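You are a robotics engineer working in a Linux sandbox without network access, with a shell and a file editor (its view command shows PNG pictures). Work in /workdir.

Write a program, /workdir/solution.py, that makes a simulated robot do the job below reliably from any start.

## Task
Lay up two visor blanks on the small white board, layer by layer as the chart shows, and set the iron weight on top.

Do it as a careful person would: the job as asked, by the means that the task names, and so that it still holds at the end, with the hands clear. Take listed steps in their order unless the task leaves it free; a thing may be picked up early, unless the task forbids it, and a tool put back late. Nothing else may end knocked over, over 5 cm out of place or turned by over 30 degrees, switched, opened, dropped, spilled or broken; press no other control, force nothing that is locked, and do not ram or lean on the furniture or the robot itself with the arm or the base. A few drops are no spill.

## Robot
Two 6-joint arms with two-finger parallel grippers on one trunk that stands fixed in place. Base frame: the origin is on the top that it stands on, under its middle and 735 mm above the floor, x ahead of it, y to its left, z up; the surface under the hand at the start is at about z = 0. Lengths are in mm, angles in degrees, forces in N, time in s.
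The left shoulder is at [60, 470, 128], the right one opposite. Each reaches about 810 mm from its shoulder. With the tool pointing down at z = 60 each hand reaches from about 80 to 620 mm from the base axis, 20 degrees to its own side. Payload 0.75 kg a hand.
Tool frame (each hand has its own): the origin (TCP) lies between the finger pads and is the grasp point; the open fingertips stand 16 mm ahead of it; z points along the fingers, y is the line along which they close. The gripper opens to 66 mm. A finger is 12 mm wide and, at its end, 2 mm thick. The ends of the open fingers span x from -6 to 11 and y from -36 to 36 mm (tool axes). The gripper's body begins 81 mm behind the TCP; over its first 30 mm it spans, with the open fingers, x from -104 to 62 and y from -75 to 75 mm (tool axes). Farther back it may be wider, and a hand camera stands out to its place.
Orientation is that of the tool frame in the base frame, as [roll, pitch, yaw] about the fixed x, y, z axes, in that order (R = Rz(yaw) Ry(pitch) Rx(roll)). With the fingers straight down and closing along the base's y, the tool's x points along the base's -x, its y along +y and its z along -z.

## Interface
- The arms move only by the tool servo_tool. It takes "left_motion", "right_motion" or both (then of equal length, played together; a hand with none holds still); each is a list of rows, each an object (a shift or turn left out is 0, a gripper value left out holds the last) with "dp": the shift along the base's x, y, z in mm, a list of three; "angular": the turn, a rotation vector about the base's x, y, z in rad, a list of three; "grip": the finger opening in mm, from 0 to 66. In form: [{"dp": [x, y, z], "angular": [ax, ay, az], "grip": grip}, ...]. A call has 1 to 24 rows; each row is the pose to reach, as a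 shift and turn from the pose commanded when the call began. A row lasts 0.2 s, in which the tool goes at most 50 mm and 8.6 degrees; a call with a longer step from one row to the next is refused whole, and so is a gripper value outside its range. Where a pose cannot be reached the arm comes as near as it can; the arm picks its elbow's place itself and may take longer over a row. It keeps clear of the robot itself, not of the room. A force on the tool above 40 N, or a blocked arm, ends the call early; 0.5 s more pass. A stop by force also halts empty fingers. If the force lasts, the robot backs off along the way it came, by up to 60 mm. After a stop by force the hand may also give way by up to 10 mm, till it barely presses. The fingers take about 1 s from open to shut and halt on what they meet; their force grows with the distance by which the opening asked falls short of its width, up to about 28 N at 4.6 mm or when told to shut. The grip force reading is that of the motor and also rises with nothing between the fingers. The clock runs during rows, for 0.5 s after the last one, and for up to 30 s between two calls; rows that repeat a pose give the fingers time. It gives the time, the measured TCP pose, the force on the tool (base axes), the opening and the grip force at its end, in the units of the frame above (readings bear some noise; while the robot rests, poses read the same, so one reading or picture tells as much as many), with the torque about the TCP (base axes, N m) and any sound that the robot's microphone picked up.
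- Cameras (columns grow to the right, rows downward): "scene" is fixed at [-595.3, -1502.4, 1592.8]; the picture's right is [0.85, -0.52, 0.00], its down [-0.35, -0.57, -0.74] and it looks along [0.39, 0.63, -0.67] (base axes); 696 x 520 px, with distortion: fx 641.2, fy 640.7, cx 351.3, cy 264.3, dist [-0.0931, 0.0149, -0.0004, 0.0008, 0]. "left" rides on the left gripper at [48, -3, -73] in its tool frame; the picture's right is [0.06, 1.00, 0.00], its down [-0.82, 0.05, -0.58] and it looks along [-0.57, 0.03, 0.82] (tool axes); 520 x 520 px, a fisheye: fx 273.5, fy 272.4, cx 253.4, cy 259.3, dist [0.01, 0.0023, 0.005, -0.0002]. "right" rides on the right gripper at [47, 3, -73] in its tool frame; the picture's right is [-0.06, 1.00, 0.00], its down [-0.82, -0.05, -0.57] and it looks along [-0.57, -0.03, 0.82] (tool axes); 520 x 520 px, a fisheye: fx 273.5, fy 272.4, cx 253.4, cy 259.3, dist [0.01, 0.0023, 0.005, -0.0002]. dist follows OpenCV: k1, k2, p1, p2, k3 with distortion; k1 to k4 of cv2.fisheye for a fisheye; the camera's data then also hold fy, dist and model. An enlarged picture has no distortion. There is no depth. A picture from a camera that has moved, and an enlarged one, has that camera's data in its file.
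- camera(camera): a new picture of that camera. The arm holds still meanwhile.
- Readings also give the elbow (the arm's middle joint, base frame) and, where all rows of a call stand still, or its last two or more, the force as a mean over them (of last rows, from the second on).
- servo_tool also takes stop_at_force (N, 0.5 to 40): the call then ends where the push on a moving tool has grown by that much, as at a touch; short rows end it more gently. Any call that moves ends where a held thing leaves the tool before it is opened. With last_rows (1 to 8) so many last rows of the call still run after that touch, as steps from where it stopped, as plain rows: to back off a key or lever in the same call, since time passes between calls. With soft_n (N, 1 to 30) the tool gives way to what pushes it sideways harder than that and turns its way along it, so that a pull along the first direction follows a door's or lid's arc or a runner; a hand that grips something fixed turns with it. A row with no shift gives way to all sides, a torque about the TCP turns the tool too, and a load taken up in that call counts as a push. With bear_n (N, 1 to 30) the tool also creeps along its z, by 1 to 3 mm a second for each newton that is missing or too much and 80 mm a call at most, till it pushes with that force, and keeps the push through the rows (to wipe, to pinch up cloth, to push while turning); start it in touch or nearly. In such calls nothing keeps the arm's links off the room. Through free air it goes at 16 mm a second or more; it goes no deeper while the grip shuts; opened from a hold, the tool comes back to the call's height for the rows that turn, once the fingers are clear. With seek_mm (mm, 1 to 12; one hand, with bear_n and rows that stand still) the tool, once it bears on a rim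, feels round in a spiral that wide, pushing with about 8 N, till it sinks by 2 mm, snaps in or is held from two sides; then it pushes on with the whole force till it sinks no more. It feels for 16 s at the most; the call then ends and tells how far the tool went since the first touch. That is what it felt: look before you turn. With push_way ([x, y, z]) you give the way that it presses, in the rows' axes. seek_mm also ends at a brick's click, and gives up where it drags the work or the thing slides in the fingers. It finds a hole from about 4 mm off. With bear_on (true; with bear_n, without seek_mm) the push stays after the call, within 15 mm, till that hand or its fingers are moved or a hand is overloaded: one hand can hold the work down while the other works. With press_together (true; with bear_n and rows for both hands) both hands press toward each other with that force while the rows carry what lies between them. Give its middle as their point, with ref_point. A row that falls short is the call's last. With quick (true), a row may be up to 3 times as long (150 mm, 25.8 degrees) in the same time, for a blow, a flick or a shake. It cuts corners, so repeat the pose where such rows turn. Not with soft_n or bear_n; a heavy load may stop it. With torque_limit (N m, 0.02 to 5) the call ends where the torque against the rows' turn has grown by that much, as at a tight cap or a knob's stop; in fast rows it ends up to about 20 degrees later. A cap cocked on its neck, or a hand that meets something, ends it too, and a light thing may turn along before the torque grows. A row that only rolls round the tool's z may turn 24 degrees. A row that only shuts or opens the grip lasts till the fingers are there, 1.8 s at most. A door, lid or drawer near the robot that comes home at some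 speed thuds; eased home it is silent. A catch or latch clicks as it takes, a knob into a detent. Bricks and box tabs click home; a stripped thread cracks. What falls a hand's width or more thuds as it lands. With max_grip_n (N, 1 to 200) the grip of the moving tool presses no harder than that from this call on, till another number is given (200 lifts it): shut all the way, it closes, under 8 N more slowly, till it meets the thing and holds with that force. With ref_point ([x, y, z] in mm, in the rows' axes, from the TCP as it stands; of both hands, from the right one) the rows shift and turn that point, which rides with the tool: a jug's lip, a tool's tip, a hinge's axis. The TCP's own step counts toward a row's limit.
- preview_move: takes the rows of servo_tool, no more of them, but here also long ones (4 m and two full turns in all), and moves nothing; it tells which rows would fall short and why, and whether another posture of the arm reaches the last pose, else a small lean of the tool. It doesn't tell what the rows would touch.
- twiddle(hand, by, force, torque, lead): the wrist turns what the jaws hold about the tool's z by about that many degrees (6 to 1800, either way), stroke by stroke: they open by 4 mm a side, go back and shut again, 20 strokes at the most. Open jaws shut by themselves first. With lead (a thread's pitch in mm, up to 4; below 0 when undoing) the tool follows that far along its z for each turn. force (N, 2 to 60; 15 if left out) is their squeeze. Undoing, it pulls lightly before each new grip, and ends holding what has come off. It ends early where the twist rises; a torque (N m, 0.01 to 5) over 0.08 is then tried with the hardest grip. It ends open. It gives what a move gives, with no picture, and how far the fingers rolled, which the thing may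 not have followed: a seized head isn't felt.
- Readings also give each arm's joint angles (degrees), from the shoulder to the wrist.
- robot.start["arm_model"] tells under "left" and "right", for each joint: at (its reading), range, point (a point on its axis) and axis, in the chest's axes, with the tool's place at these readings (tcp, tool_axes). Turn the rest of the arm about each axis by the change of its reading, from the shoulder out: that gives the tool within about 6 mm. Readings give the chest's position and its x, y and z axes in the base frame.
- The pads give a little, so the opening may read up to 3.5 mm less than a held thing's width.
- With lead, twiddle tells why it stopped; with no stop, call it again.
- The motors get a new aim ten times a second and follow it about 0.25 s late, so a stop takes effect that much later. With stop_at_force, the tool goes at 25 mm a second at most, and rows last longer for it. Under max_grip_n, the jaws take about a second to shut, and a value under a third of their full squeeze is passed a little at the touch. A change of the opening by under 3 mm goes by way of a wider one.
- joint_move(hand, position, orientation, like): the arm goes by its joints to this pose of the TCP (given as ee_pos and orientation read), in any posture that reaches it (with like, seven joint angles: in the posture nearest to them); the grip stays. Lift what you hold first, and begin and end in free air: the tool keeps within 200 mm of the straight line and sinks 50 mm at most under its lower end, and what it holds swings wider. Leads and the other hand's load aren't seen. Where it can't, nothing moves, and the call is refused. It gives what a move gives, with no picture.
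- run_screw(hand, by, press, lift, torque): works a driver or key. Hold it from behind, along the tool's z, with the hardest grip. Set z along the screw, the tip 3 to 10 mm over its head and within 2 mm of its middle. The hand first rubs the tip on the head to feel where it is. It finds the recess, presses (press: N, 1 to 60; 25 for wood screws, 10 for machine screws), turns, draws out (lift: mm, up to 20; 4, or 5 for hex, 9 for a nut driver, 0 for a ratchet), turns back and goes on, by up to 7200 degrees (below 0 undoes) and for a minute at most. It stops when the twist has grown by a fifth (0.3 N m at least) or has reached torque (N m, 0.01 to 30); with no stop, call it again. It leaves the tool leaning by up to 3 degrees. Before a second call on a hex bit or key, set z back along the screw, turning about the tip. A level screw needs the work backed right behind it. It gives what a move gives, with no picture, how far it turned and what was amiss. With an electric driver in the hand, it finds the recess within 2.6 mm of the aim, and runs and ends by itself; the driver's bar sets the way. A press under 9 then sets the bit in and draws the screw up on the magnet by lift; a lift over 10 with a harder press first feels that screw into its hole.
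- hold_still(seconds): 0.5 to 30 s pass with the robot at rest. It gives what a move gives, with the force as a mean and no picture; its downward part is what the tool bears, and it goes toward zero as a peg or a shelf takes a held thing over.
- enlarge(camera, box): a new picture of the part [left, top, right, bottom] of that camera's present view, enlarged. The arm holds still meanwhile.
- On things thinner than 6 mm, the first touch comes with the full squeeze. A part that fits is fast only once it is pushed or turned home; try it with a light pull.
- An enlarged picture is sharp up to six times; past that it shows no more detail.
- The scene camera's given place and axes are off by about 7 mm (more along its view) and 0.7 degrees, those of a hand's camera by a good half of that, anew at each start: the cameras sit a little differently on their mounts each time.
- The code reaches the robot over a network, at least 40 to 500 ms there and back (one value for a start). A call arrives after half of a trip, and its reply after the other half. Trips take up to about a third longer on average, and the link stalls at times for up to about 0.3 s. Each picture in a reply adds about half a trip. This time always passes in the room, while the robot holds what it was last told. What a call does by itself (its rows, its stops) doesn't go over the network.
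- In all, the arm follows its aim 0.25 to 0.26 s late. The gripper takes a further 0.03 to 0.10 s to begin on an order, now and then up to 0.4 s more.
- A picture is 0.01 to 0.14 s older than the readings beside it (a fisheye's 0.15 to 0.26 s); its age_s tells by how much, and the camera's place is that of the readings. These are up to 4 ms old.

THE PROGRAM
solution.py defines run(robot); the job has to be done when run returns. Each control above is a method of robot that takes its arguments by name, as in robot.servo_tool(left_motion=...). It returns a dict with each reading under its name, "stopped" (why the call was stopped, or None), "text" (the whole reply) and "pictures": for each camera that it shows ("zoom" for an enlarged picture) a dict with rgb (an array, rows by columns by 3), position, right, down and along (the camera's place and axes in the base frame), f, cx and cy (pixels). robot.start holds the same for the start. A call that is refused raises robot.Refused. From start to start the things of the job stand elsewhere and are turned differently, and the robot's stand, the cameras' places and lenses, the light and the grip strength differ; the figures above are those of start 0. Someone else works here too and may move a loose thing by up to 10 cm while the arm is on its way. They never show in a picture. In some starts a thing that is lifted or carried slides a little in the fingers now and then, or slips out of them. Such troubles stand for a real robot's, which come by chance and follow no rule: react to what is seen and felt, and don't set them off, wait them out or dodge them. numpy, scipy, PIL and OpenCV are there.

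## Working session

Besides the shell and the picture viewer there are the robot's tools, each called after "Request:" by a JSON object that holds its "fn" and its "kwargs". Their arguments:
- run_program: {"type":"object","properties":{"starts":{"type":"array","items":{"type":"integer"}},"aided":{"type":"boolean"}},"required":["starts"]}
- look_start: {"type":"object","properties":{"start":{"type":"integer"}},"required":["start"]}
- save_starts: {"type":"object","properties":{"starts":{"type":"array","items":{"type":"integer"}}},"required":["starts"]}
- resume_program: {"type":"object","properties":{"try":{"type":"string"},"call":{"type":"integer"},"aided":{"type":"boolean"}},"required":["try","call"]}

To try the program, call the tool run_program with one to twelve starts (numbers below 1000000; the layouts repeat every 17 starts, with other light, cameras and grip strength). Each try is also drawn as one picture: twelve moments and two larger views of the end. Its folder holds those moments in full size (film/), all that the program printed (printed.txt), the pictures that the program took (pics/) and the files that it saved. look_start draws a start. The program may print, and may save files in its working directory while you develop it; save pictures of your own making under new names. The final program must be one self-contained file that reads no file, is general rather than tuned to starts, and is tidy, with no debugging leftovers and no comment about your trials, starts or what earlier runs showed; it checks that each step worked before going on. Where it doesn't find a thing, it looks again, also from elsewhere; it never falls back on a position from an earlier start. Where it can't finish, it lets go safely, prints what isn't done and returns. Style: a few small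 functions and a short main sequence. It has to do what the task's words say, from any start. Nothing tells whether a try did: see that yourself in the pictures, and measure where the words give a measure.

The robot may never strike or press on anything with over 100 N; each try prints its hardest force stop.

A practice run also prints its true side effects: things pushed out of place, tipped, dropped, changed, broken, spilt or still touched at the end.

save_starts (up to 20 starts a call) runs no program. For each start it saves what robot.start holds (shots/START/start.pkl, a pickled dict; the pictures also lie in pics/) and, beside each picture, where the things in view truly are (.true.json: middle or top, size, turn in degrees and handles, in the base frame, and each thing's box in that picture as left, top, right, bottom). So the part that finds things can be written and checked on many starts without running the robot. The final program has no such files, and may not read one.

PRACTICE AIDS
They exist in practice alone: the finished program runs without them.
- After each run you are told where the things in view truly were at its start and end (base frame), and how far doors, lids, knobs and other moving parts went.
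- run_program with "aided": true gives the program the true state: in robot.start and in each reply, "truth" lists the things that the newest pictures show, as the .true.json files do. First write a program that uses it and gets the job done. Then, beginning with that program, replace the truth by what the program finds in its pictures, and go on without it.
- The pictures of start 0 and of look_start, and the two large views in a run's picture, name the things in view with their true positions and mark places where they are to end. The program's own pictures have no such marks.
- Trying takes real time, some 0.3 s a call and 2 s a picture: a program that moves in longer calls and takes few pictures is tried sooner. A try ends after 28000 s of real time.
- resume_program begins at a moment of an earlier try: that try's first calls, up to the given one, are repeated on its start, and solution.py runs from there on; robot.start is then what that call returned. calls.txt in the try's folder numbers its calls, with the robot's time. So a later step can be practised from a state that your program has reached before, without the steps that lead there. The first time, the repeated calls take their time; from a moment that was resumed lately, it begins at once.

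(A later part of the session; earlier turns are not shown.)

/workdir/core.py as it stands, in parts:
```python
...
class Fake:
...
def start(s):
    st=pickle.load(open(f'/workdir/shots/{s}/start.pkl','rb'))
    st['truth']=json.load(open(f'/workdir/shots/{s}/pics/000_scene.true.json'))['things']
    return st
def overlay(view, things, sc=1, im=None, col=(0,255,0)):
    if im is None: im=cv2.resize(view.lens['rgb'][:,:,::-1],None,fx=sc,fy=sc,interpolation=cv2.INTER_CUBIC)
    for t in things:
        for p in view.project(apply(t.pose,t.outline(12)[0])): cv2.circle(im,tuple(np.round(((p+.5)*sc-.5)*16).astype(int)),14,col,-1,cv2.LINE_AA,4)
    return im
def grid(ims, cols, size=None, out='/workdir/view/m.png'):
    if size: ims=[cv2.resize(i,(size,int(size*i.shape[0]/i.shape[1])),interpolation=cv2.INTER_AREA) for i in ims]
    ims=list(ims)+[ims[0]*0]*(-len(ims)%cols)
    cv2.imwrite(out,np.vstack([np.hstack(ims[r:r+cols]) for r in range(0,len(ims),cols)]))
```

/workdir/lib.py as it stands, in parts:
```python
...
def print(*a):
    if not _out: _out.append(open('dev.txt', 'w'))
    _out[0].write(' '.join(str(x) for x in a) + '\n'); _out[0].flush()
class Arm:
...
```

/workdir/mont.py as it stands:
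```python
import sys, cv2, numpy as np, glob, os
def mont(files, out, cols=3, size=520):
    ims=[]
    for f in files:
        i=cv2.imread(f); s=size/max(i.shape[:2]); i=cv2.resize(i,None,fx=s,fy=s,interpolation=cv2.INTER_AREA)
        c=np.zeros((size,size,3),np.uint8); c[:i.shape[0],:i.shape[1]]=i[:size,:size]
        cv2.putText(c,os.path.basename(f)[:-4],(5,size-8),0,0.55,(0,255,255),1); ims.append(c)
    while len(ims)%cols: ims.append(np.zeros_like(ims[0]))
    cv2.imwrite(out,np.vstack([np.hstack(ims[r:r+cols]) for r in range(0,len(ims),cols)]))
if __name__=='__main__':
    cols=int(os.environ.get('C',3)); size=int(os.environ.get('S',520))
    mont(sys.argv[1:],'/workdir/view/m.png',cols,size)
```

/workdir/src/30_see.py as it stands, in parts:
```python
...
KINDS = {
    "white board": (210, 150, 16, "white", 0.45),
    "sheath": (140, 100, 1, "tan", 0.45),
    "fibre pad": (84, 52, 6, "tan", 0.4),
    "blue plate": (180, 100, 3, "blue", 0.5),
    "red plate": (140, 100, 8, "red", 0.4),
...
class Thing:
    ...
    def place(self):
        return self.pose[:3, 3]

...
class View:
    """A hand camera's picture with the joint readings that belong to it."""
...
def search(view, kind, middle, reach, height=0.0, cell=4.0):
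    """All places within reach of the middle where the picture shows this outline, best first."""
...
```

```bash
cd /workdir && cat src/30_see.py core.py && cat lib.py
```

```text
# ---------------------------------------------------------------- seeing

# length, width and height of the outline, the colour cue that shows it, and that cue's usual step
KINDS = {
    "white board": (210, 150, 16, "white", 0.45),
    "sheath": (140, 100, 1, "tan", 0.45),
    "fibre pad": (84, 52, 6, "tan", 0.4),
    "blue plate": (180, 100, 3, "blue", 0.5),
    "red plate": (140, 100, 8, "red", 0.4),
}
# one open finger as the hand camera sees it: back of the finger, the two tip corners, gripping face
FINGER = np.array([[17.0, 56.0, -22.0], [10.3, 34.0, 16.0], [0.8, 33.0, 16.0], [-8.0, 33.0, -45.0]])


def camera_pose(picture):
    pose = shift(*picture["position"])
    pose[:3, :3] = Rotation.from_matrix(np.c_[picture["right"], picture["down"], picture["along"]]).as_matrix()
    return pose


class Thing:
    """A thing of the job; its pose is that of the middle of its underside, x along its length."""

    def __init__(self, kind, pose):
        self.kind, self.pose, self.size = kind, pose, np.array(KINDS[kind][:3], float)

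    @property
    def place(self):
        return self.pose[:3, 3]

    @property
    def yaw(self):
        return heading(self.pose[:, 0])

    def outline(self, count):
        """Points round its top and their outward directions, count to a side, in its own axes."""
        along = np.linspace(-0.43, 0.43, count)
        ways = np.repeat([[1, 0, 0], [0, 1, 0], [-1, 0, 0], [0, -1, 0]], count, axis=0)
        points = ways / 2 + np.cross([0, 0, 1], ways) * np.tile(along, 4)[:, None] + [0, 0, 1]
        return points * self.size, ways


class View:
    """A hand camera's picture with the joint readings that belong to it."""

    def __init__(self, arm, picture):
        self.arm, self.lens, self.reading, self.width = arm, picture, arm.reading.copy(), arm.width
        r, g, b = np.log(cv2.GaussianBlur(picture["rgb"].astype(np.float32), (0, 0), 0.8) + 4).transpose(2, 0, 1)
        self.cues = {"white": np.minimum(np.minimum(r, g), b), "tan": g - b, "blue": b - r, "red": r - g}

    @property
    def pose(self):
        return self.arm.tool(self.reading + self.arm.offset) @ self.arm.mount

    def project(self, points, camera=None):
        x, y, z = apply(inverse(self.pose if camera is None else camera), points).T
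        radial = np.hypot(x, y) + 1e-9
        angle = np.arctan2(radial, z)
        scale = angle * np.polyval([*self.lens["dist"][3::-1], 1], np.minimum(angle, 1.5) ** 2) / radial
        return np.stack([self.lens["f"] * scale * x + self.lens["cx"], self.lens["fy"] * scale * y + self.lens["cy"]], -1)

    def cue(self, name):
        """A colour cue, NaN where the fingers or the lens rim are in the way."""
        hidden = np.ones(self.lens["rgb"].shape[:2], np.uint8)
        cv2.circle(hidden, (int(self.lens["cx"]), int(self.lens["cy"])), int(1.06 * self.lens["f"]), 0, -1)
        fingers = np.zeros_like(hidden)
        for side in (1, -1):
            shape = (FINGER - [0, (OPEN - self.width) / 2, 0]) * [1, side, 1]
            edge = self.project(np.vstack([np.linspace(a, b, 6) for a, b in zip(shape, shape[1:])]), self.arm.mount)
            rim = self.lens["cx"] + 400 * side
            cv2.fillPoly(fingers, [np.vstack([[rim, edge[0, 1]], edge, [edge[-1, 0], 600], [rim, 600]]).astype(np.int32)], 1)
        hidden |= cv2.dilate(fingers, np.ones((11, 11), np.uint8))
        hidden[int(self.lens["cy"] + 0.6 * self.lens["f"]):] = 1
        return np.where(hidden, np.nan, self.cues[name]).astype(np.float32)


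def search(view, kind, middle, reach, height=0.0, cell=4.0):
    """All places within reach of the middle where the picture shows this outline, best first."""
    thing = Thing(kind, shift(z=height))
    points, ways = thing.outline(7)
    border, cells = int(norm(thing.size) / 2 / cell) + 4, 2 * int(reach / cell) + 1
    axis = (np.arange(cells + 2 * border) - (cells // 2 + border)) * cell
    x, y = np.meshgrid(middle[0] + axis, middle[1] + axis, indexing="ij")
    pixels = view.project(np.c_[x.ravel(), y.ravel(), np.full(x.size, height + thing.size[2])]).astype(np.float32)
    top = cv2.remap(view.cue(KINDS[kind][3]), pixels.reshape(*x.shape, 2), None, cv2.INTER_LINEAR, borderValue=np.nan)
    yaws, scores = np.arange(0, 180, 5), []
    for yaw in yaws:
        inner, outer = ([top[i:i + cells, j:j + cells] for i, j, _ in
                         np.round(apply(turn("z", yaw), points + d * ways) / cell).astype(int) + border] for d in (-7, 8))
        steps = np.nan_to_num(np.clip((np.array(inner) - outer) / KINDS[kind][4], -1, 1), nan=0.35)
        sides = steps.reshape(4, -1, cells, cells).mean(1)
        scores.append((sides.mean(0) + sides.min(0)) / 2)
    best, found = cv2.blur(np.max(scores, 0), (3, 3)), []
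    while best.max() > 0.5:
        i, j = np.unravel_index(best.argmax(), best.shape)
        pose = shift(x[i + border, 0], y[0, j + border], height) @ turn("z", yaws[np.argmax(np.array(scores)[:, i, j])])
        found.append((float(best.max()), Thing(kind, pose)))
        cv2.circle(best, (int(j), int(i)), int(0.8 * thing.size[1] / cell), 0, -1)
    return found


def edges(image, pixels, across, span, least):
    """From each pixel, look across the outline for the place where the image steps down."""
    offsets = np.arange(-span - 2, span + 2.1, 0.5)
    line = pixels[:, None] + offsets[:, None] * across[:, None]
    values = map_coordinates(image, [line[..., 1], line[..., 0]], order=1, cval=np.nan)
    steps = np.nan_to_num(values[:, :-4] - values[:, 4:])
    best = np.argmax(steps * (1 - 0.4 * (offsets[2:-2] / span) ** 2), 1).clip(1, steps.shape[1] - 2)
    before, peak, after = (steps[np.arange(len(pixels)), best + d] for d in (-1, 0, 1))
    fine = np.clip((before - after) / np.minimum(before - 2 * peak + after, -1e-6), -2, 2) / 4
    clear = np.isfinite(values[:, len(offsets) // 2])
    return pixels + (offsets[best + 2] + fine)[:, None] * across, clear, clear & (peak > least)


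def across(view, points, tangents, outward, camera=None):
    """Where points on an edge show, and the unit direction there that crosses the edge outward."""
    pixels = view.project(points, camera)
    normal = (view.project(points + tangents, camera) - pixels) @ [[0, -1], [1, 0]]
    normal *= np.sign(np.sum((view.project(points + outward, camera) - pixels) * normal, 1))[:, None]
    return pixels, normal / (norm(normal, axis=1)[:, None] + 1e-12)


def trace(view, thing, slack):
    """Fit the thing's outline to the picture's edges; slack is how far its tilt may be off, in degrees.

    Moves the thing, and returns the matches (own point, pixel, direction) with the share that fits."""
    cue, step = KINDS[thing.kind][3:]
    image, start, change = view.cue(cue), thing.pose, np.zeros(6)
    spread = np.array([20, 20, 3 * slack, slack, slack, 10])
    for span in (12, 8, 4, 3):
        pose = start @ twist(change)
        points, ways = thing.outline(16)
        facing = np.sum((apply(inverse(pose), view.pose[:3, 3]) - points) * ways, 1) > 3
        points[facing, 2] = 0
        if cue == "white":                      # a side face may look like the top or like the table
            points, ways = points[~facing], ways[~facing]
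        outward = ways @ pose[:3, :3].T
        pixels, normal = across(view, apply(pose, points), np.cross(pose[:3, 2], outward), outward)
        pixels, clear, good = edges(image, pixels, normal, span, 0.25 * step)
        points, pixels, normal, camera = points[good], pixels[good], normal[good], view.pose

        def misfit(values):
            return np.r_[np.sum((view.project(apply(start @ twist(values), points), camera) - pixels) * normal, 1), values / spread]

        fit = least_squares(misfit, change, loss="cauchy", f_scale=max(span / 4, 0.8), x_scale=spread)
        change = fit.x
    pose = start @ twist(change)
    thing.pose = start @ shift(*change[:2]) @ turn("z", change[5])
    thing.loose = pose
    fits = np.abs(fit.fun[:-6]) < 1.5
    return (points[fits], pixels[fits], normal[fits]), fits.sum() / max(clear.sum(), 24)


def fit_mount(arm, views):
    """Find where the camera really sits on the hand, from the open fingers in the mean picture."""
    image = -np.log(np.mean([np.exp(view.cues["white"] + np.maximum(view.cues["tan"], 0)) for view in views], 0))
    ends = [(shape[i], shape[i + 1], side) for side in (1, -1) for shape in [FINGER * [1, side, 1]] for i in range(3)]
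    points = np.vstack([np.linspace(a, b, 14)[2:-2] for a, b, _ in ends])
    tangents = np.repeat([(b - a) / norm(b - a) for a, b, _ in ends], 10, axis=0)
    inside = np.repeat([[5, 43 * side, -5] for _, _, side in ends], 10, axis=0)
    change, view = np.zeros(3), views[0]
    for span in (40, 25, 12, 5, 3):
        pixels, normal = across(view, points, tangents, 0.05 * (points - inside), shift(*change) @ arm.mount)
        pixels, _, good = edges(image, pixels, normal, span, 0.1)
        fit = least_squares(lambda values: np.r_[np.sum((view.project(points, shift(*values) @ arm.mount) - pixels) * normal, 1)[good], values / 5],
                            change, loss="cauchy", f_scale=max(span / 5, 0.8))
        change = fit.x
    return change, (points[good], pixels[good], normal[good]), np.mean(np.abs(fit.fun[:-3]) < 1.5)

import glob as _g
for _f in sorted(_g.glob('/workdir/src/*.py')): exec(compile(open(_f).read(), _f, 'exec'))
import pickle, json
np.set_printoptions(precision=2, suppress=True, linewidth=200)
class Fake:
    def __init__(s, st): s.start = st
def start(s):
    st=pickle.load(open(f'/workdir/shots/{s}/start.pkl','rb'))
    st['truth']=json.load(open(f'/workdir/shots/{s}/pics/000_scene.true.json'))['things']
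    return st
def overlay(view, things, sc=1, im=None, col=(0,255,0)):
    if im is None: im=cv2.resize(view.lens['rgb'][:,:,::-1],None,fx=sc,fy=sc,interpolation=cv2.INTER_CUBIC)
    for t in things:
        for p in view.project(apply(t.pose,t.outline(12)[0])): cv2.circle(im,tuple(np.round(((p+.5)*sc-.5)*16).astype(int)),14,col,-1,cv2.LINE_AA,4)
    return im
def grid(ims, cols, size=None, out='/workdir/view/m.png'):
    if size: ims=[cv2.resize(i,(size,int(size*i.shape[0]/i.shape[1])),interpolation=cv2.INTER_AREA) for i in ims]
    ims=list(ims)+[ims[0]*0]*(-len(ims)%cols)
    cv2.imwrite(out,np.vstack([np.hstack(ims[r:r+cols]) for r in range(0,len(ims),cols)]))
import numpy as np, pickle, cv2
from scipy.spatial.transform import Rotation as Ro, Slerp
np.set_printoptions(precision=1, suppress=True, linewidth=160)
def Rz(d): return Ro.from_euler('z', d, degrees=True).as_matrix()
def Ry(d): return Ro.from_euler('y', d, degrees=True).as_matrix()
def Rx(d): return Ro.from_euler('x', d, degrees=True).as_matrix()
DOWN = np.diag([-1., 1., -1.])
LOG = []
_out = []
def print(*a):
    if not _out: _out.append(open('dev.txt', 'w'))
    _out[0].write(' '.join(str(x) for x in a) + '\n'); _out[0].flush()
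class Arm:
    def __init__(s, robot, side):
        s.r, s.side = robot, side
        s.take(robot.start)
        s.cp, s.cR, s.grip = s.p.copy(), s.R.copy(), None
    def take(s, rep):
        s.rep = rep
        s.p = np.array(rep[s.side + '_ee_pos'], float)
        s.R = Ro.from_euler('xyz', rep[s.side + '_orientation'], degrees=True).as_matrix()
        s.q = np.array(rep[s.side + '_joint angles'])
        s.w = rep[s.side + '_grip_width']; s.F = np.array(rep[s.side + '_wrist_force'])
    def go(s, p=None, R=None, grip=None, step=35., ang=7., hold=0, tag='', **kw):
        p = s.cp if p is None else np.array(p, float); R = s.cR if R is None else R
        rv = Ro.from_matrix(R @ s.cR.T).as_rotvec(); d = p - s.cp
        n = max(1, int(np.ceil(max(np.linalg.norm(d) / step, np.degrees(np.linalg.norm(rv)) / ang))))
        fr = [(i + 1) / n for i in range(n)] + [1.] * hold
        done = 0
        while fr:
            part, fr = fr[:24], fr[24:]
            rows = [dict(dp=(d * (f - done)).tolist(), angular=(rv * (f - done)).tolist()) for f in part]
            if grip is not None:
                for r in rows: r['grip'] = float(grip)
            rep = s.r.servo_tool(**{s.side + '_motion': rows}, **kw); s.take(rep); done = part[-1]
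            if rep['stopped']: break
        s.cp, s.cR = p.copy(), R.copy()
        if rep['stopped']: s.cp, s.cR = s.p.copy(), s.R.copy()
        print(tag, s.side, 't', rep['t'], 'cmd', p, 'read', s.p, 'dR', np.degrees(Ro.from_matrix(s.R @ R.T).as_rotvec()), 'F', s.F, 'w', s.w, 'gf', rep[s.side + '_grip_force'], 'q', s.q, 'stop', rep['stopped'], list(rep.get('pictures', {})))
        return rep
    def look(s, tag=''):
        rep = s.r.camera(camera=s.side)
        LOG.append(dict(tag=tag, side=s.side, rep=rep, last=s.rep, cp=s.cp.copy(), cR=s.cR.copy()))
        return rep
def save(name='log.pkl'):
    pickle.dump(LOG, open(name, 'wb'))
def show_truth(rep, name='sheath'):
    for t in rep.get('truth', []):
        if name in t['name']: print('   TRUTH', t['name'], t['centre'], t.get('own_corners', t.get('corners', t.get('yaw'))), t.get('top_z'), t.get('lies_open', t.get('tilt')))
def proj(P, cam):
    P = np.atleast_2d(np.asarray(P, float)) - cam['position']
    x, y, z = P @ cam['right'], P @ cam['down'], P @ cam['along']
    k = cam.get('dist', np.zeros(5))
    if cam.get('model') == 'fisheye':
        r = np.hypot(x, y) + 1e-9; t = np.arctan2(r, z)
        s = t * (1 + k[0] * t**2 + k[1] * t**4 + k[2] * t**6 + k[3] * t**8) / r
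        a, b = x * s, y * s
    else:
        a, b = x / z, y / z; r2 = a * a + b * b; s = 1 + k[0] * r2 + k[1] * r2**2
        a, b = a * s, b * s
    return np.c_[cam['f'] * a + cam['cx'], cam.get('fy', cam['f']) * b + cam['cy']]
def zoom_at(robot, cam, P, half=60, name='sheath'):
    u, v = proj(P, cam)[0]
    rep = robot.enlarge(camera='scene', box=[int(u - half), int(v - half * .75), int(u + half), int(v + half * .75)])
    if name: show_truth(rep, name)
    return rep

def tilted(az, el, side=1):
    """fingers point along azimuth az, el degrees below level, closing in that upright plane"""
    a, e = np.radians(az), np.radians(el)
    z = np.array([np.cos(a) * np.cos(e), np.sin(a) * np.cos(e), -np.sin(e)])
    x = side * np.array([-np.sin(a), np.cos(a), 0])
    return np.c_[x, np.cross(z, x), z]
```

View /workdir/start0/pics/000_scene.png

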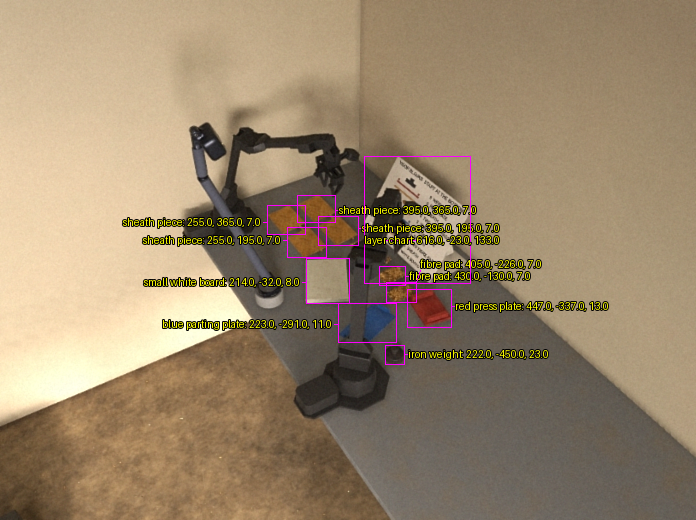

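```bash
cd /workdir && cat exp.py && cat an.py && ls runs/004_start2/pics runs/005_start8/pics | head -80 && cat shots/0/pics/000_scene.true.json | head -c 3000
```

```text
def run(robot):
    L, R = Arm(robot, 'left'), Arm(robot, 'right')
    T = {t['name']: np.array(t['centre']) for t in robot.start['truth'][::-1]}
    b, s = T['small white board'], T['sheath piece']
    rng = np.random.default_rng(1)
    R.go([300, -300, 220], DOWN); R.look()
    for p, yaw in [((300, s[1], 200), 0), ((330, s[1] + 120, 120), 0), ((330, s[1] + 120, 170), 0), ((400, s[1] + 150, 100), 40), ((250, s[1] + 50, 100), -90), ((300, s[1], 80), -140), ((300, s[1], 130), 60),
                   ((b[0], b[1], 150), 0), ((b[0], b[1], 100), -45), ((b[0], b[1], 150), -100), ((b[0] + 60, b[1], 150), 30)]:
        L.go(p, Rz(yaw) @ DOWN); L.look()
    L.go([300, s[1], 150], Rz(-20) @ DOWN); L.look()
    for p, az, el in [((300, s[1] + 50, 110), -90, 70), ((300, s[1] + 50, 80), -90, 45), ((400, s[1] + 60, 70), -90, 45), ((b[0], b[1] + 70, 100), -90, 35), ((b[0] + 30, b[1] + 60, 100), -135, 45), ((310, s[1] + 30, 80), -180, 50), ((310, s[1] + 170, 80), -180, 50)]:
        L.go(p, tilted(az, el, -1)); L.look()
    L.go([300, 420, 200], tilted(-180, 90, -1)); L.go([300, 420, 200], DOWN); L.look()
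    bl, rd, w = T['blue parting plate'], T['red press plate'], T['iron weight']
    for p, yaw in [((bl[0] + 40, bl[1], 170), 0), ((bl[0] + 40, bl[1], 100), 45), ((bl[0] + 40, bl[1], 140), 100), ((w[0] + 30, w[1], 120), 30), ((w[0] + 30, w[1], 90), -30), ((rd[0], rd[1], 130), 0), ((rd[0], rd[1], 70), -45), ((rd[0], rd[1], 100), 70),
                   ((380, b[1] - 150, 130), 0), ((b[0], b[1], 150), 0), ((b[0], b[1], 100), 45), ((b[0], b[1], 150), 110), ((b[0] + 60, b[1], 150), -30), ((b[0], b[1] - 100, 220), 30)]:
        R.go(p, Rz(yaw) @ DOWN); R.look()
    LOG.append(dict(tag='start', rep=robot.start))
    save()
import numpy as np, pickle, json, cv2, glob
from scipy.spatial.transform import Rotation as Ro
np.set_printoptions(precision=2, suppress=True, linewidth=170)
from lib import proj, Rz, Rx, Ry, DOWN, tilted
np.set_printoptions(precision=2, suppress=True, linewidth=200)
def start(s):
    st=pickle.load(open(f'/workdir/shots/{s}/start.pkl','rb'))
    st['truth']=json.load(open(f'/workdir/shots/{s}/pics/000_scene.true.json'))['things']
    return st
from scipy.optimize import least_squares
from scipy.ndimage import map_coordinates
def feats(rgb):
    l=np.log(cv2.GaussianBlur(rgb.astype(np.float32),(0,0),0.8)+4)
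    return dict(orange=l[...,0]-l[...,2], blue=l[...,2]-l[...,0], red=l[...,0]-l[...,1], white=l.mean(2))
def camT(p): 
    T=np.eye(4); T[:3,:3]=Ro.from_matrix(np.c_[p['right'],p['down'],p['along']]).as_matrix(); T[:3,3]=p['position']; return T
def withT(p,T): return dict(p,right=T[:3,0],down=T[:3,1],along=T[:3,2],position=T[:3,3])
def se3(x):
    T=np.eye(4); T[:3,:3]=Ro.from_rotvec(x[3:6]).as_matrix(); T[:3,3]=x[:3]; return T
def bump(T,x):
    U=T.copy(); U[:3,:3]=Ro.from_rotvec(x[3:6]).as_matrix()@T[:3,:3]; U[:3,3]+=x[:3]; return U
def rays(uv,p):
    uv=np.atleast_2d(uv); a=(uv[:,0]-p['cx'])/p['f']; b=(uv[:,1]-p['cy'])/p.get('fy',p['f']); r=np.hypot(a,b)+1e-9
    if p.get('model')=='fisheye':
        k=p['dist']; t=r.copy()
        for _ in range(6): t=r/(1+k[0]*t**2+k[1]*t**4+k[2]*t**6+k[3]*t**8)
        d=np.c_[a/r*np.sin(t),b/r*np.sin(t),np.cos(t)]
    else:
        k=p.get('dist',[0,0]); s=np.ones_like(r)
        for _ in range(8): s=1/(1+k[0]*(r*s)**2+k[1]*(r*s)**4)
        d=np.c_[a*s,b*s,np.ones_like(a)]
    return d@np.array([p['right'],p['down'],p['along']])
def rect(c,yaw,a,b,z):
    return (np.array([[a,b,0],[-a,b,0],[-a,-b,0],[a,-b,0]])/2)@Rz(yaw).T+[c[0],c[1],z]
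def outline(C,thick,cam,n=14,lo=.08):
    """silhouette samples of a slab with top corners C: points, outward dirs"""
    P=[];N=[];c=C.mean(0)
    for a,b in zip(C,np.roll(C,-1,0)):
        m=(a+b)/2-c; e=(b-a)/np.linalg.norm(b-a); m-=e*(m@e); m/=np.linalg.norm(m)
        pts=a+np.outer(np.linspace(lo,1-lo,n),b-a)
        if (cam['position']-a)@m>0: pts=pts-[0,0,thick]
        P.append(pts); N.append(np.c_[np.tile(m,(n,1)),np.tile(e,(n,1))])
    return np.vstack(P),np.vstack(N)
def fingers(rgb):
    m=np.zeros((520,520),np.uint8)
    cv2.fillPoly(m,[np.array([[0,245],[165,185],[200,195],[195,240],[140,440],[400,440],[310,240],[310,190],[345,185],[520,245],[520,520],[0,520]])],1)
    yy,xx=np.mgrid[:520,:520]; m[np.hypot(xx-253,yy-259)>290]=1
    return m
def find_edges(F,mask,cam,P,N,rng,minstep):
    uv=proj(P,cam); t=proj(P+N[:,3:],cam)-uv; n=np.c_[t[:,1],-t[:,0]]; n/=np.linalg.norm(n,axis=1)[:,None]
    n*=np.sign(((proj(P+N[:,:3],cam)-uv)*n).sum(1))[:,None]
    s=np.arange(-rng-2,rng+2.01,.5); Q=uv[:,None]+s[None,:,None]*n[:,None]
    v=map_coordinates(F,[Q[...,1],Q[...,0]],order=1,mode='nearest'); bad=map_coordinates(mask,[Q[...,1],Q[...,0]],order=0,cval=1)>0
    g=v[:,:-4]-v[:,4:]; g[bad[:,:-4]|bad[:,4:]]=0; ss=s[2:-2]
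    i=np.argmax(g*(1-.5*(ss/(rng+1))**2),1).clip(1,len(ss)-2); r=np.arange(len(P))
    a,b,c=g[r,i-1],g[r,i],g[r,i+1]; off=np.clip(.5*(a-c)/np.minimum(a-2*b+c,-1e-6),-1,1)*.5
    ok=(b>minstep)&~bad[:,len(s)//2]
    return P[ok],(uv+(ss[i]+off)[:,None]*n)[ok],n[ok]
def models(truth):
    M=[]
    for t in truth:
        if t['name']=='sheath piece': M.append(('orange',np.array(t['own_corners']),0.,.2))
        if t['name']=='small white board': M.append(('white',rect(t['centre'],t['yaw'],210,150,16),0.,.12))
        if t['name']=='blue parting plate': M.append(('blue',rect(t['centre'],t['yaw'],180,100,3),3.,.2))
        if t['name']=='red press plate': M.append(('red',rect(t['centre'],t['yaw'],140,100,8),8.,.2))
    return M
def truepose(p,truth,T0=None):
    F=feats(p['rgb']); mask=fingers(p['rgb']); T=camT(p) if T0 is None else T0; M=models(truth)
    for rng in (30,24,16,10,6,3,3):
        cam=withT(p,T); E=[]
        for k,C,th,ms in M:
            if np.linalg.norm(C.mean(0)-cam['position'])>450: continue
            P,N=outline(C,th,cam); E.append(find_edges(F[k],mask,cam,P,N,rng,ms))
        P,uv,n=[np.vstack(e) for e in zip(*E)]
        f=lambda x: np.r_[((proj(P,withT(p,bump(T,x)))-uv)*n).sum(1),x[:3]/10,x[3:]/.1]
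        r=least_squares(f,np.zeros(6),loss='cauchy',f_scale=max(rng/4,.6),x_scale=[1,1,1,.005,.005,.005]); T=bump(T,r.x)
    res=r.fun[:-6]; cov=np.linalg.inv(r.jac.T@r.jac)*.5
    return T,np.median(abs(res)),(abs(res)<1.5).sum(),np.sqrt(np.diag(cov)),(P,uv,n)
def draw(p,T,Cs,sc=1,col=(0,255,0),im=None):
    if im is None: im=cv2.resize(p['rgb'][:,:,::-1],None,fx=sc,fy=sc,interpolation=cv2.INTER_CUBIC)
    for C in Cs:
        for a,b in zip(C,np.roll(C,-1,0)):
            q=(proj(a+np.outer(np.linspace(0,1,12),b-a),withT(p,T))+.5)*sc-.5
            cv2.polylines(im,[np.round(q*16).astype(np.int32)],False,col,1,cv2.LINE_AA,4)
    return im
J6=[0,1,3,4,5,6]
class Kin:
    def __init__(s,st,side):
        m=st['arm_model'][side]; s.q0=np.array(m['at'])[J6]; s.pt=np.array(m['point'])[J6]+st['chest position']; s.ax=np.array(m['axis'])[J6]; s.ax/=np.linalg.norm(s.ax,axis=1)[:,None]
        s.T0=np.eye(4); s.T0[:3,:3]=Ro.from_matrix(np.array(m['tool_axes']).T).as_matrix(); s.T0[:3,3]=np.array(m['tcp'])+st['chest position']
    def fk(s,q,full=False):
        T=np.eye(4); A=[];P=[]
        for a,p,d in zip(s.ax,s.pt,np.radians(q-s.q0)):
            A.append(T[:3,:3]@a); P.append(T[:3,:3]@p+T[:3,3])
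            E=np.eye(4); E[:3,:3]=Ro.from_rotvec(a*d).as_matrix(); E[:3,3]=p-E[:3,:3]@p; T=T@E
        T=T@s.T0
        return (T,np.array(A),np.array(P)) if full else T
def toolT(rep,side):
    T=np.eye(4); T[:3,:3]=Ro.from_euler('xyz',rep[side+'_orientation'],degrees=True).as_matrix(); T[:3,3]=rep[side+'_ee_pos']; return T
def diff(A,B): return np.r_[A[:3,3]-B[:3,3],np.degrees(Ro.from_matrix(A[:3,:3]@B[:3,:3].T).as_rotvec())]
runs/004_start2/pics:
000_left.json
000_left.png
000_right.json
000_right.png
000_scene.json
000_scene.png
001_zoom.json
001_zoom.png
003_right.json
003_right.png
005_right.json
005_right.png
008_right.json
008_right.png
010_right.json
010_right.png
012_right.json
012_right.png
013_zoom.json
013_zoom.png
016_right.json
016_right.png
018_left.json
018_left.png
021_left.json
021_left.png
022_scene.json
022_scene.png

runs/005_start8/pics:
000_left.json
000_left.png
000_right.json
000_right.png
000_scene.json
000_scene.png
003_left.json
003_left.png
006_zoom.json
006_zoom.png
010_left.json
010_left.png
011_zoom.json
011_zoom.png
013_left.json
013_left.png
014_zoom.json
014_zoom.png
019_left.json
019_left.png
020_zoom.json
020_zoom.png
024_left.json
024_left.png
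026_zoom.json
026_zoom.png
031_left.json
031_left.png
032_zoom.json
032_zoom.png
034_left.json
034_left.png
035_zoom.json
035_zoom.png
040_left.json
040_left.png
041_zoom.json
041_zoom.png
{"time_s": 0.0, "things": [{"name": "sheath piece", "centre": [255.0, 195.0, 7.0], "corners": [[207.0, 266.0, 1.0], [206.0, 124.0, 1.0], [305.0, 126.0, 12.0], [305.0, 265.0, 12.0]], "top_z": 12.0, "own_corners": [[305.0, 126.0, 12.0], [305.0, 265.0, 12.0], [207.0, 266.0, 1.0], [206.0, 124.0, 1.0]], "lies_open": 1.0, "box": [287, 227, 326, 257]}, {"name": "sheath piece", "centre": [255.0, 365.0, 7.0], "corners": [[205.0, 435.0, 1.0], [204.0, 294.0, 1.0], [305.0, 295.0, 12.0], [304.0, 435.0, 12.0]], "top_z": 12.0, "own_corners": [[305.0, 295.0, 12.0], [304.0, 435.0, 12.0], [205.0, 435.0, 1.0], [204.0, 294.0, 1.0]], "lies_open": 1.0, "box": [267, 205, 305, 234]}, {"name": "sheath piece", "centre": [395.0, 195.0, 7.0], "corners": [[346.0, 264.0, 1.0], [346.0, 125.0, 1.0], [445.0, 124.0, 12.0], [443.0, 264.0, 12.0]], "top_z": 12.0, "own_corners": [[445.0, 124.0, 12.0], [443.0, 264.0, 12.0], [346.0, 264.0, 1.0], [346.0, 125.0, 1.0]], "lies_open": 1.0, "box": [318, 216, 358, 245]}, {"name": "sheath piece", "centre": [395.0, 365.0, 7.0], "corners": [[344.0, 436.0, 1.0], [344.0, 295.0, 1.0], [445.0, 295.0, 12.0], [444.0, 434.0, 12.0]], "top_z": 12.0, "own_corners": [[445.0, 295.0, 12.0], [444.0, 434.0, 12.0], [344.0, 436.0, 1.0], [344.0, 295.0, 1.0]], "lies_open": 1.0, "box": [297, 195, 335, 222]}, {"name": "fibre pad", "centre": [430.0, 60.0, 7.0], "corners": [[391.0, 81.0, 3.0], [391.0, 39.0, 3.0], [469.0, 39.0, 3.0], [469.0, 81.0, 3.0]], "top_z": 16.0}, {"name": "fibre pad", "centre": [430.0, -35.0, 7.0], "corners": [[392.0, -14.0, 3.0], [391.0, -56.0, 3.0], [469.0, -56.0, 3.0], [469.0, -14.0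, 3.0]], "top_z": 15.0}, {"name": "fibre pad", "centre": [430.0, -130.0, 7.0], "corners": [[392.0, -109.0, 3.0], [392.0, -151.0, 3.0], [469.0, -151.0, 3.0], [469.0, -109.0, 3.0]], "top_z": 15.0, "box": [379, 266, 405, 285]}, {"name": "fibre pad", "centre": [405.0, -226.0, 7.0], "corners": [[367.0, -204.0, 3.0], [367.0, -246.0, 3.0], [444.0, -246.0, 3.0], [444.0, -204.0, 3.0]], "top_z": 15.0, "box": [386, 282, 416, 302]}, {"name": "blue parting plate", "centre": [223.0, -291.0, 11.0], "size": [186.0, 100.0, 22.0], "yaw": 19.0, "tilt": 0, "foot_top_z": [0.0, 22.0], "box": [338, 303, 396, 342]}, {"name": "red press plate", "centre": [447.0, -337.0, 13.0], "size": [140.0, 100.0, 25.0], "yaw": 80.0, "tilt": 0, "foot_top_z": [0.0, 25.0], "box": [407, 289, 451, 327]}, {"name": "iron weight", "centre": [222.0, -450.0, 23.0], "size": [62.0, 62.0, 46.0], "yaw": -136.0, "tilt": 0, "foot_top_z": [0.0, 46.0], "box": [385, 345, 404, 364]}, {"name": "small white board", "centre": [214.0, -32.0, 8.0], "size": [210.0, 150.0, 16.0], "yaw": -119.0, "tilt": 0, "foot_top_z": [0.0, 16.0], "box": [306, 258, 349, 303]}, {"name": "layer chart", "centre": [616.0, -23.0, 133.0], "size": [420.0, 193.0, 265.0], "yaw": -89.0, "tilt": 0, "foot_top_z": [0.0, 265.0], "box": [364, 156, 470, 283]}]}
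```

```bash
cd /workdir && C=4 S=400 python3 mont.py $(ls runs/004_start2/pics/*.png | head -16)
```

```text
(no output)
```

View /workdir/view/m.png

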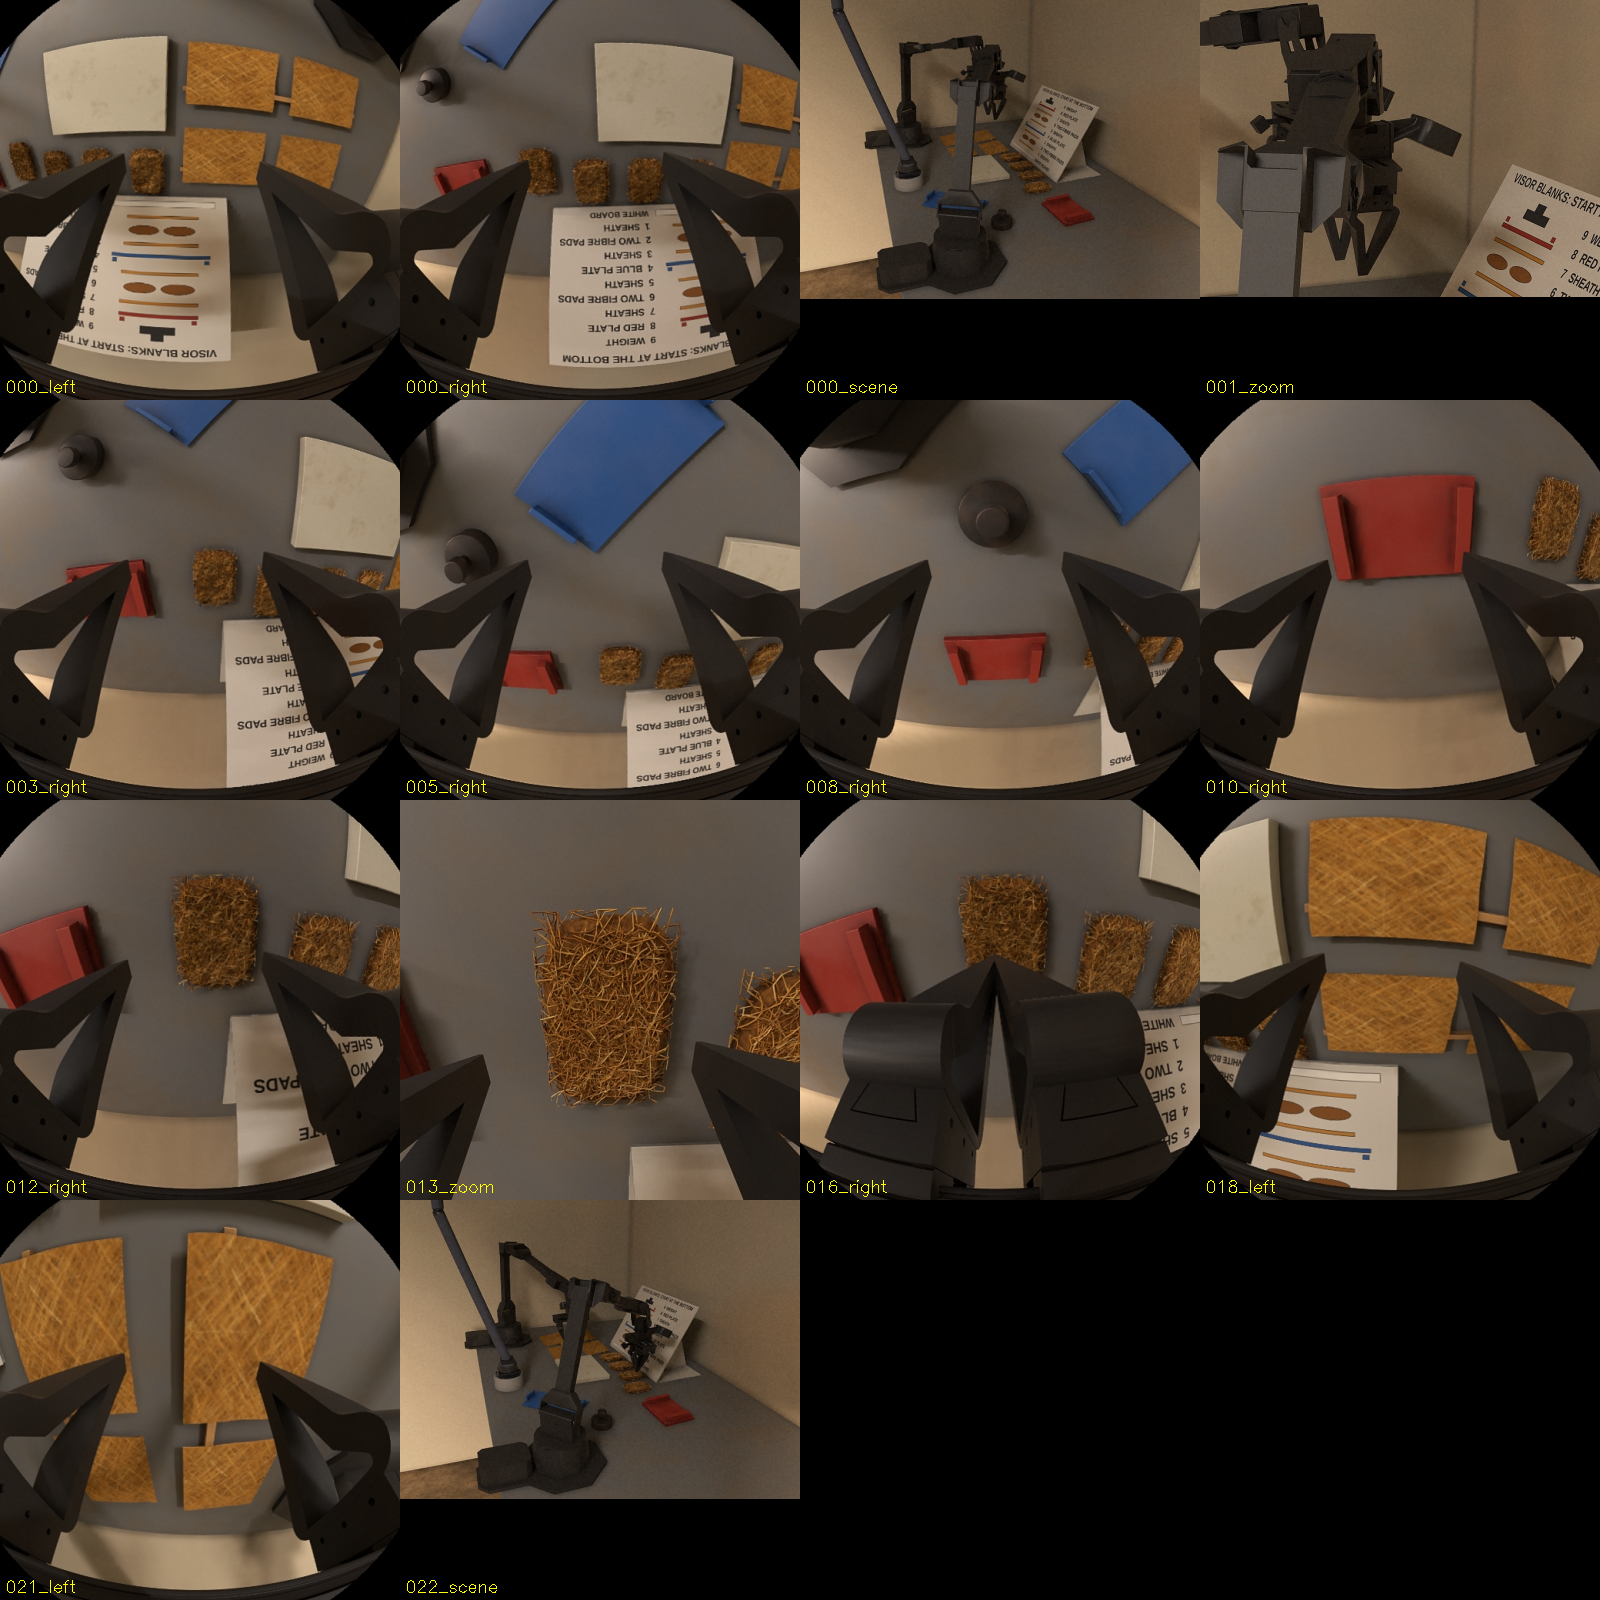

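```bash
cd /workdir && python3 - <<'E'
import re
s=open('src/30_see.py').read()
s=re.sub(r'FINGER = np.array\(.*\)\n','FINGER = np.array([[16.1, 49.4, -22.0], [8.4, 33.1, 16.0], [-1.9, 33.1, 16.0], [-22.1, 38.3, -45.0]])\n',s)
open('src/30_see.py','w').write(s)
E
cat > t1.py <<'E'
exec(open('/workdir/core.py').read())
import time
NAMES={'white board':'small white board','sheath':'sheath piece','fibre pad':'fibre pad','blue plate':'blue parting plate','red plate':'red press plate'}
ims=[]
for s in range(17):
    st=start(s)
    for side in ('left','right'):
        arm=Arm(Fake(st),side); v=View(arm,st['pictures'][side]); im=None
        out=[]
        t0=time.time()
        for kind in KINDS:
            h=5 if kind=='sheath' else 0
            f=search(v,kind,(330,0+200*(-arm.sign)),350,h)
            T=np.array([t['centre'][:2] for t in st['truth'] if t['name']==NAMES[kind]])
            out.append(kind[:4]+':'+' '.join('%.2f/%d'%(sc,norm(T-t.place[:2],axis=1).min()) for sc,t in f))
            im=overlay(v,[t for _,t in f],im=im)
        print(s,side,' | '.join(out),'%.1fs'%(time.time()-t0))
        ims.append(im)
grid(ims[:20],5,380)
E
python3 t1.py
```

```text
0 left whit:0.52/16 | shea:0.88/23 0.86/20 0.79/32 0.73/35 | fibr:0.76/14 0.64/7 0.52/6 | blue: | red :0.63/552 0.58/525 0.53/709 0.7s
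0 right whit: | shea: | fibr:0.89/2 0.88/6 0.62/8 0.54/3 | blue:0.51/19 | red :0.67/19 0.6s
1 left whit:0.58/42 0.56/368 | shea:0.94/31 0.91/19 0.79/38 | fibr:0.75/49 | blue: | red :0.64/665 0.55/827 0.5s
1 right whit:0.51/19 | shea: | fibr:0.83/12 0.82/13 | blue:0.66/13 | red : 0.6s
2 left whit:0.92/1 | shea:0.93/5 0.91/7 0.79/5 0.55/8 | fibr:0.71/2 0.50/8 | blue: | red :0.63/608 0.62/772 0.61/585 0.5s
2 right whit:0.98/6 | shea: | fibr:0.89/8 0.73/4 0.63/13 | blue: | red : 0.6s
3 left whit: | shea:0.94/9 0.78/15 0.77/3 0.53/11 | fibr:0.65/4 0.53/20 | blue: | red :0.69/596 0.62/551 0.56/758 0.5s
3 right whit: | shea: | fibr:0.86/18 0.86/21 0.51/21 | blue: | red : 0.6s
4 left whit:0.51/16 | shea:0.85/11 0.84/7 0.79/15 0.55/13 | fibr:0.91/10 0.89/12 0.87/13 | blue: | red :0.60/840 0.58/676 0.56/850 0.5s
4 right whit: | shea: | fibr:0.74/21 0.71/20 | blue:0.55/21 | red : 0.6s
5 left whit:0.53/19 | shea:0.92/25 0.89/26 0.70/24 0.53/25 | fibr:0.86/22 0.52/29 | blue: | red :0.63/709 0.55/721 0.55/877 0.5s
5 right whit: | shea: | fibr:0.87/24 0.84/21 | blue:0.73/24 | red : 0.6s
6 left whit:0.52/25 | shea:0.94/19 0.91/12 0.87/28 0.75/25 | fibr:0.77/6 | blue: | red :0.65/637 0.64/613 0.61/796 0.53/777 0.4s
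6 right whit: | shea: | fibr:0.90/19 0.88/16 | blue: | red : 0.5s
7 left whit:0.75/12 | shea:0.85/8 0.85/12 0.83/3 0.69/11 | fibr:0.85/8 | blue: | red :0.59/623 0.58/658 0.57/813 0.51/785 0.4s
7 right whit:0.50/10 | shea: | fibr:0.88/12 0.88/11 0.51/10 | blue:0.56/11 | red : 0.5s
8 left whit:0.79/19 | shea:0.96/13 0.93/9 0.93/13 0.80/12 | fibr:0.83/20 0.80/23 0.77/16 0.64/24 | blue: | red :0.63/633 0.61/670 0.60/829 0.56/800 0.5s
8 right whit:0.50/12 | shea: | fibr:0.81/10 0.79/10 0.51/17 | blue: | red : 0.5s
9 left whit:0.53/6 | shea:0.91/5 0.84/11 0.78/10 0.52/17 | fibr:0.64/4 0.50/12 | blue: | red :0.63/641 0.60/599 0.55/795 0.5s
9 right whit: | shea: | fibr:0.89/5 0.87/5 0.50/11 | blue:0.50/5 | red : 0.6s
10 left whit: | shea:0.93/24 0.66/37 0.53/24 | fibr:0.71/18 0.64/25 0.64/21 | blue: | red :0.68/638 0.5s
10 right whit:0.78/21 | shea: | fibr:0.91/26 0.86/25 | blue:0.54/24 | red :0.55/42 0.6s
11 left whit:0.78/16 0.51/353 | shea:0.91/15 0.88/15 0.84/25 0.71/29 | fibr:0.89/12 0.54/5 0.50/5 | blue: | red :0.64/576 0.62/556 0.57/737 0.52/716 0.4s
11 right whit:0.81/16 | shea: | fibr:0.84/17 0.81/12 0.51/15 | blue:0.56/5 | red : 0.5s
12 left whit: | shea:0.89/26 0.73/34 0.71/29 0.51/38 | fibr:0.86/27 0.58/44 | blue: | red :0.56/660 0.4s
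12 right whit:0.54/6 | shea: | fibr:0.81/8 0.71/8 0.62/11 | blue: | red : 0.5s
13 left whit: | shea:0.94/8 0.83/5 0.67/13 0.65/15 | fibr:0.65/0 | blue: | red :0.66/602 0.65/554 0.52/719 0.51/760 0.5s
13 right whit: | shea:0.55/198 | fibr:0.84/12 0.70/13 0.54/10 | blue:0.56/22 | red : 0.6s
14 left whit: | shea:0.96/19 0.66/19 0.64/13 0.57/24 | fibr:0.64/31 0.53/30 0.51/30 | blue: | red :0.67/634 0.5s
14 right whit: | shea:0.54/197 0.51/293 | fibr:0.77/20 0.64/26 0.62/10 0.51/10 | blue:0.52/35 | red : 0.6s
15 left whit:0.54/22 | shea:0.87/27 0.67/33 0.59/38 0.54/263 0.52/167 | fibr:0.76/32 0.60/32 0.56/29 | blue: | red :0.55/703 0.4s
15 right whit: | shea: | fibr:0.89/8 0.87/8 | blue: | red :0.55/14 0.6s
16 left whit:0.51/2 | shea:0.89/5 0.76/13 0.71/7 0.58/11 | fibr:0.72/8 0.55/8 0.54/2 | blue: | red :0.60/517 0.55/696 0.53/537 0.4s
16 right whit:0.72/26 | shea: | fibr:0.83/28 0.74/28 0.55/25 | blue: | red :0.50/29 0.6s
```

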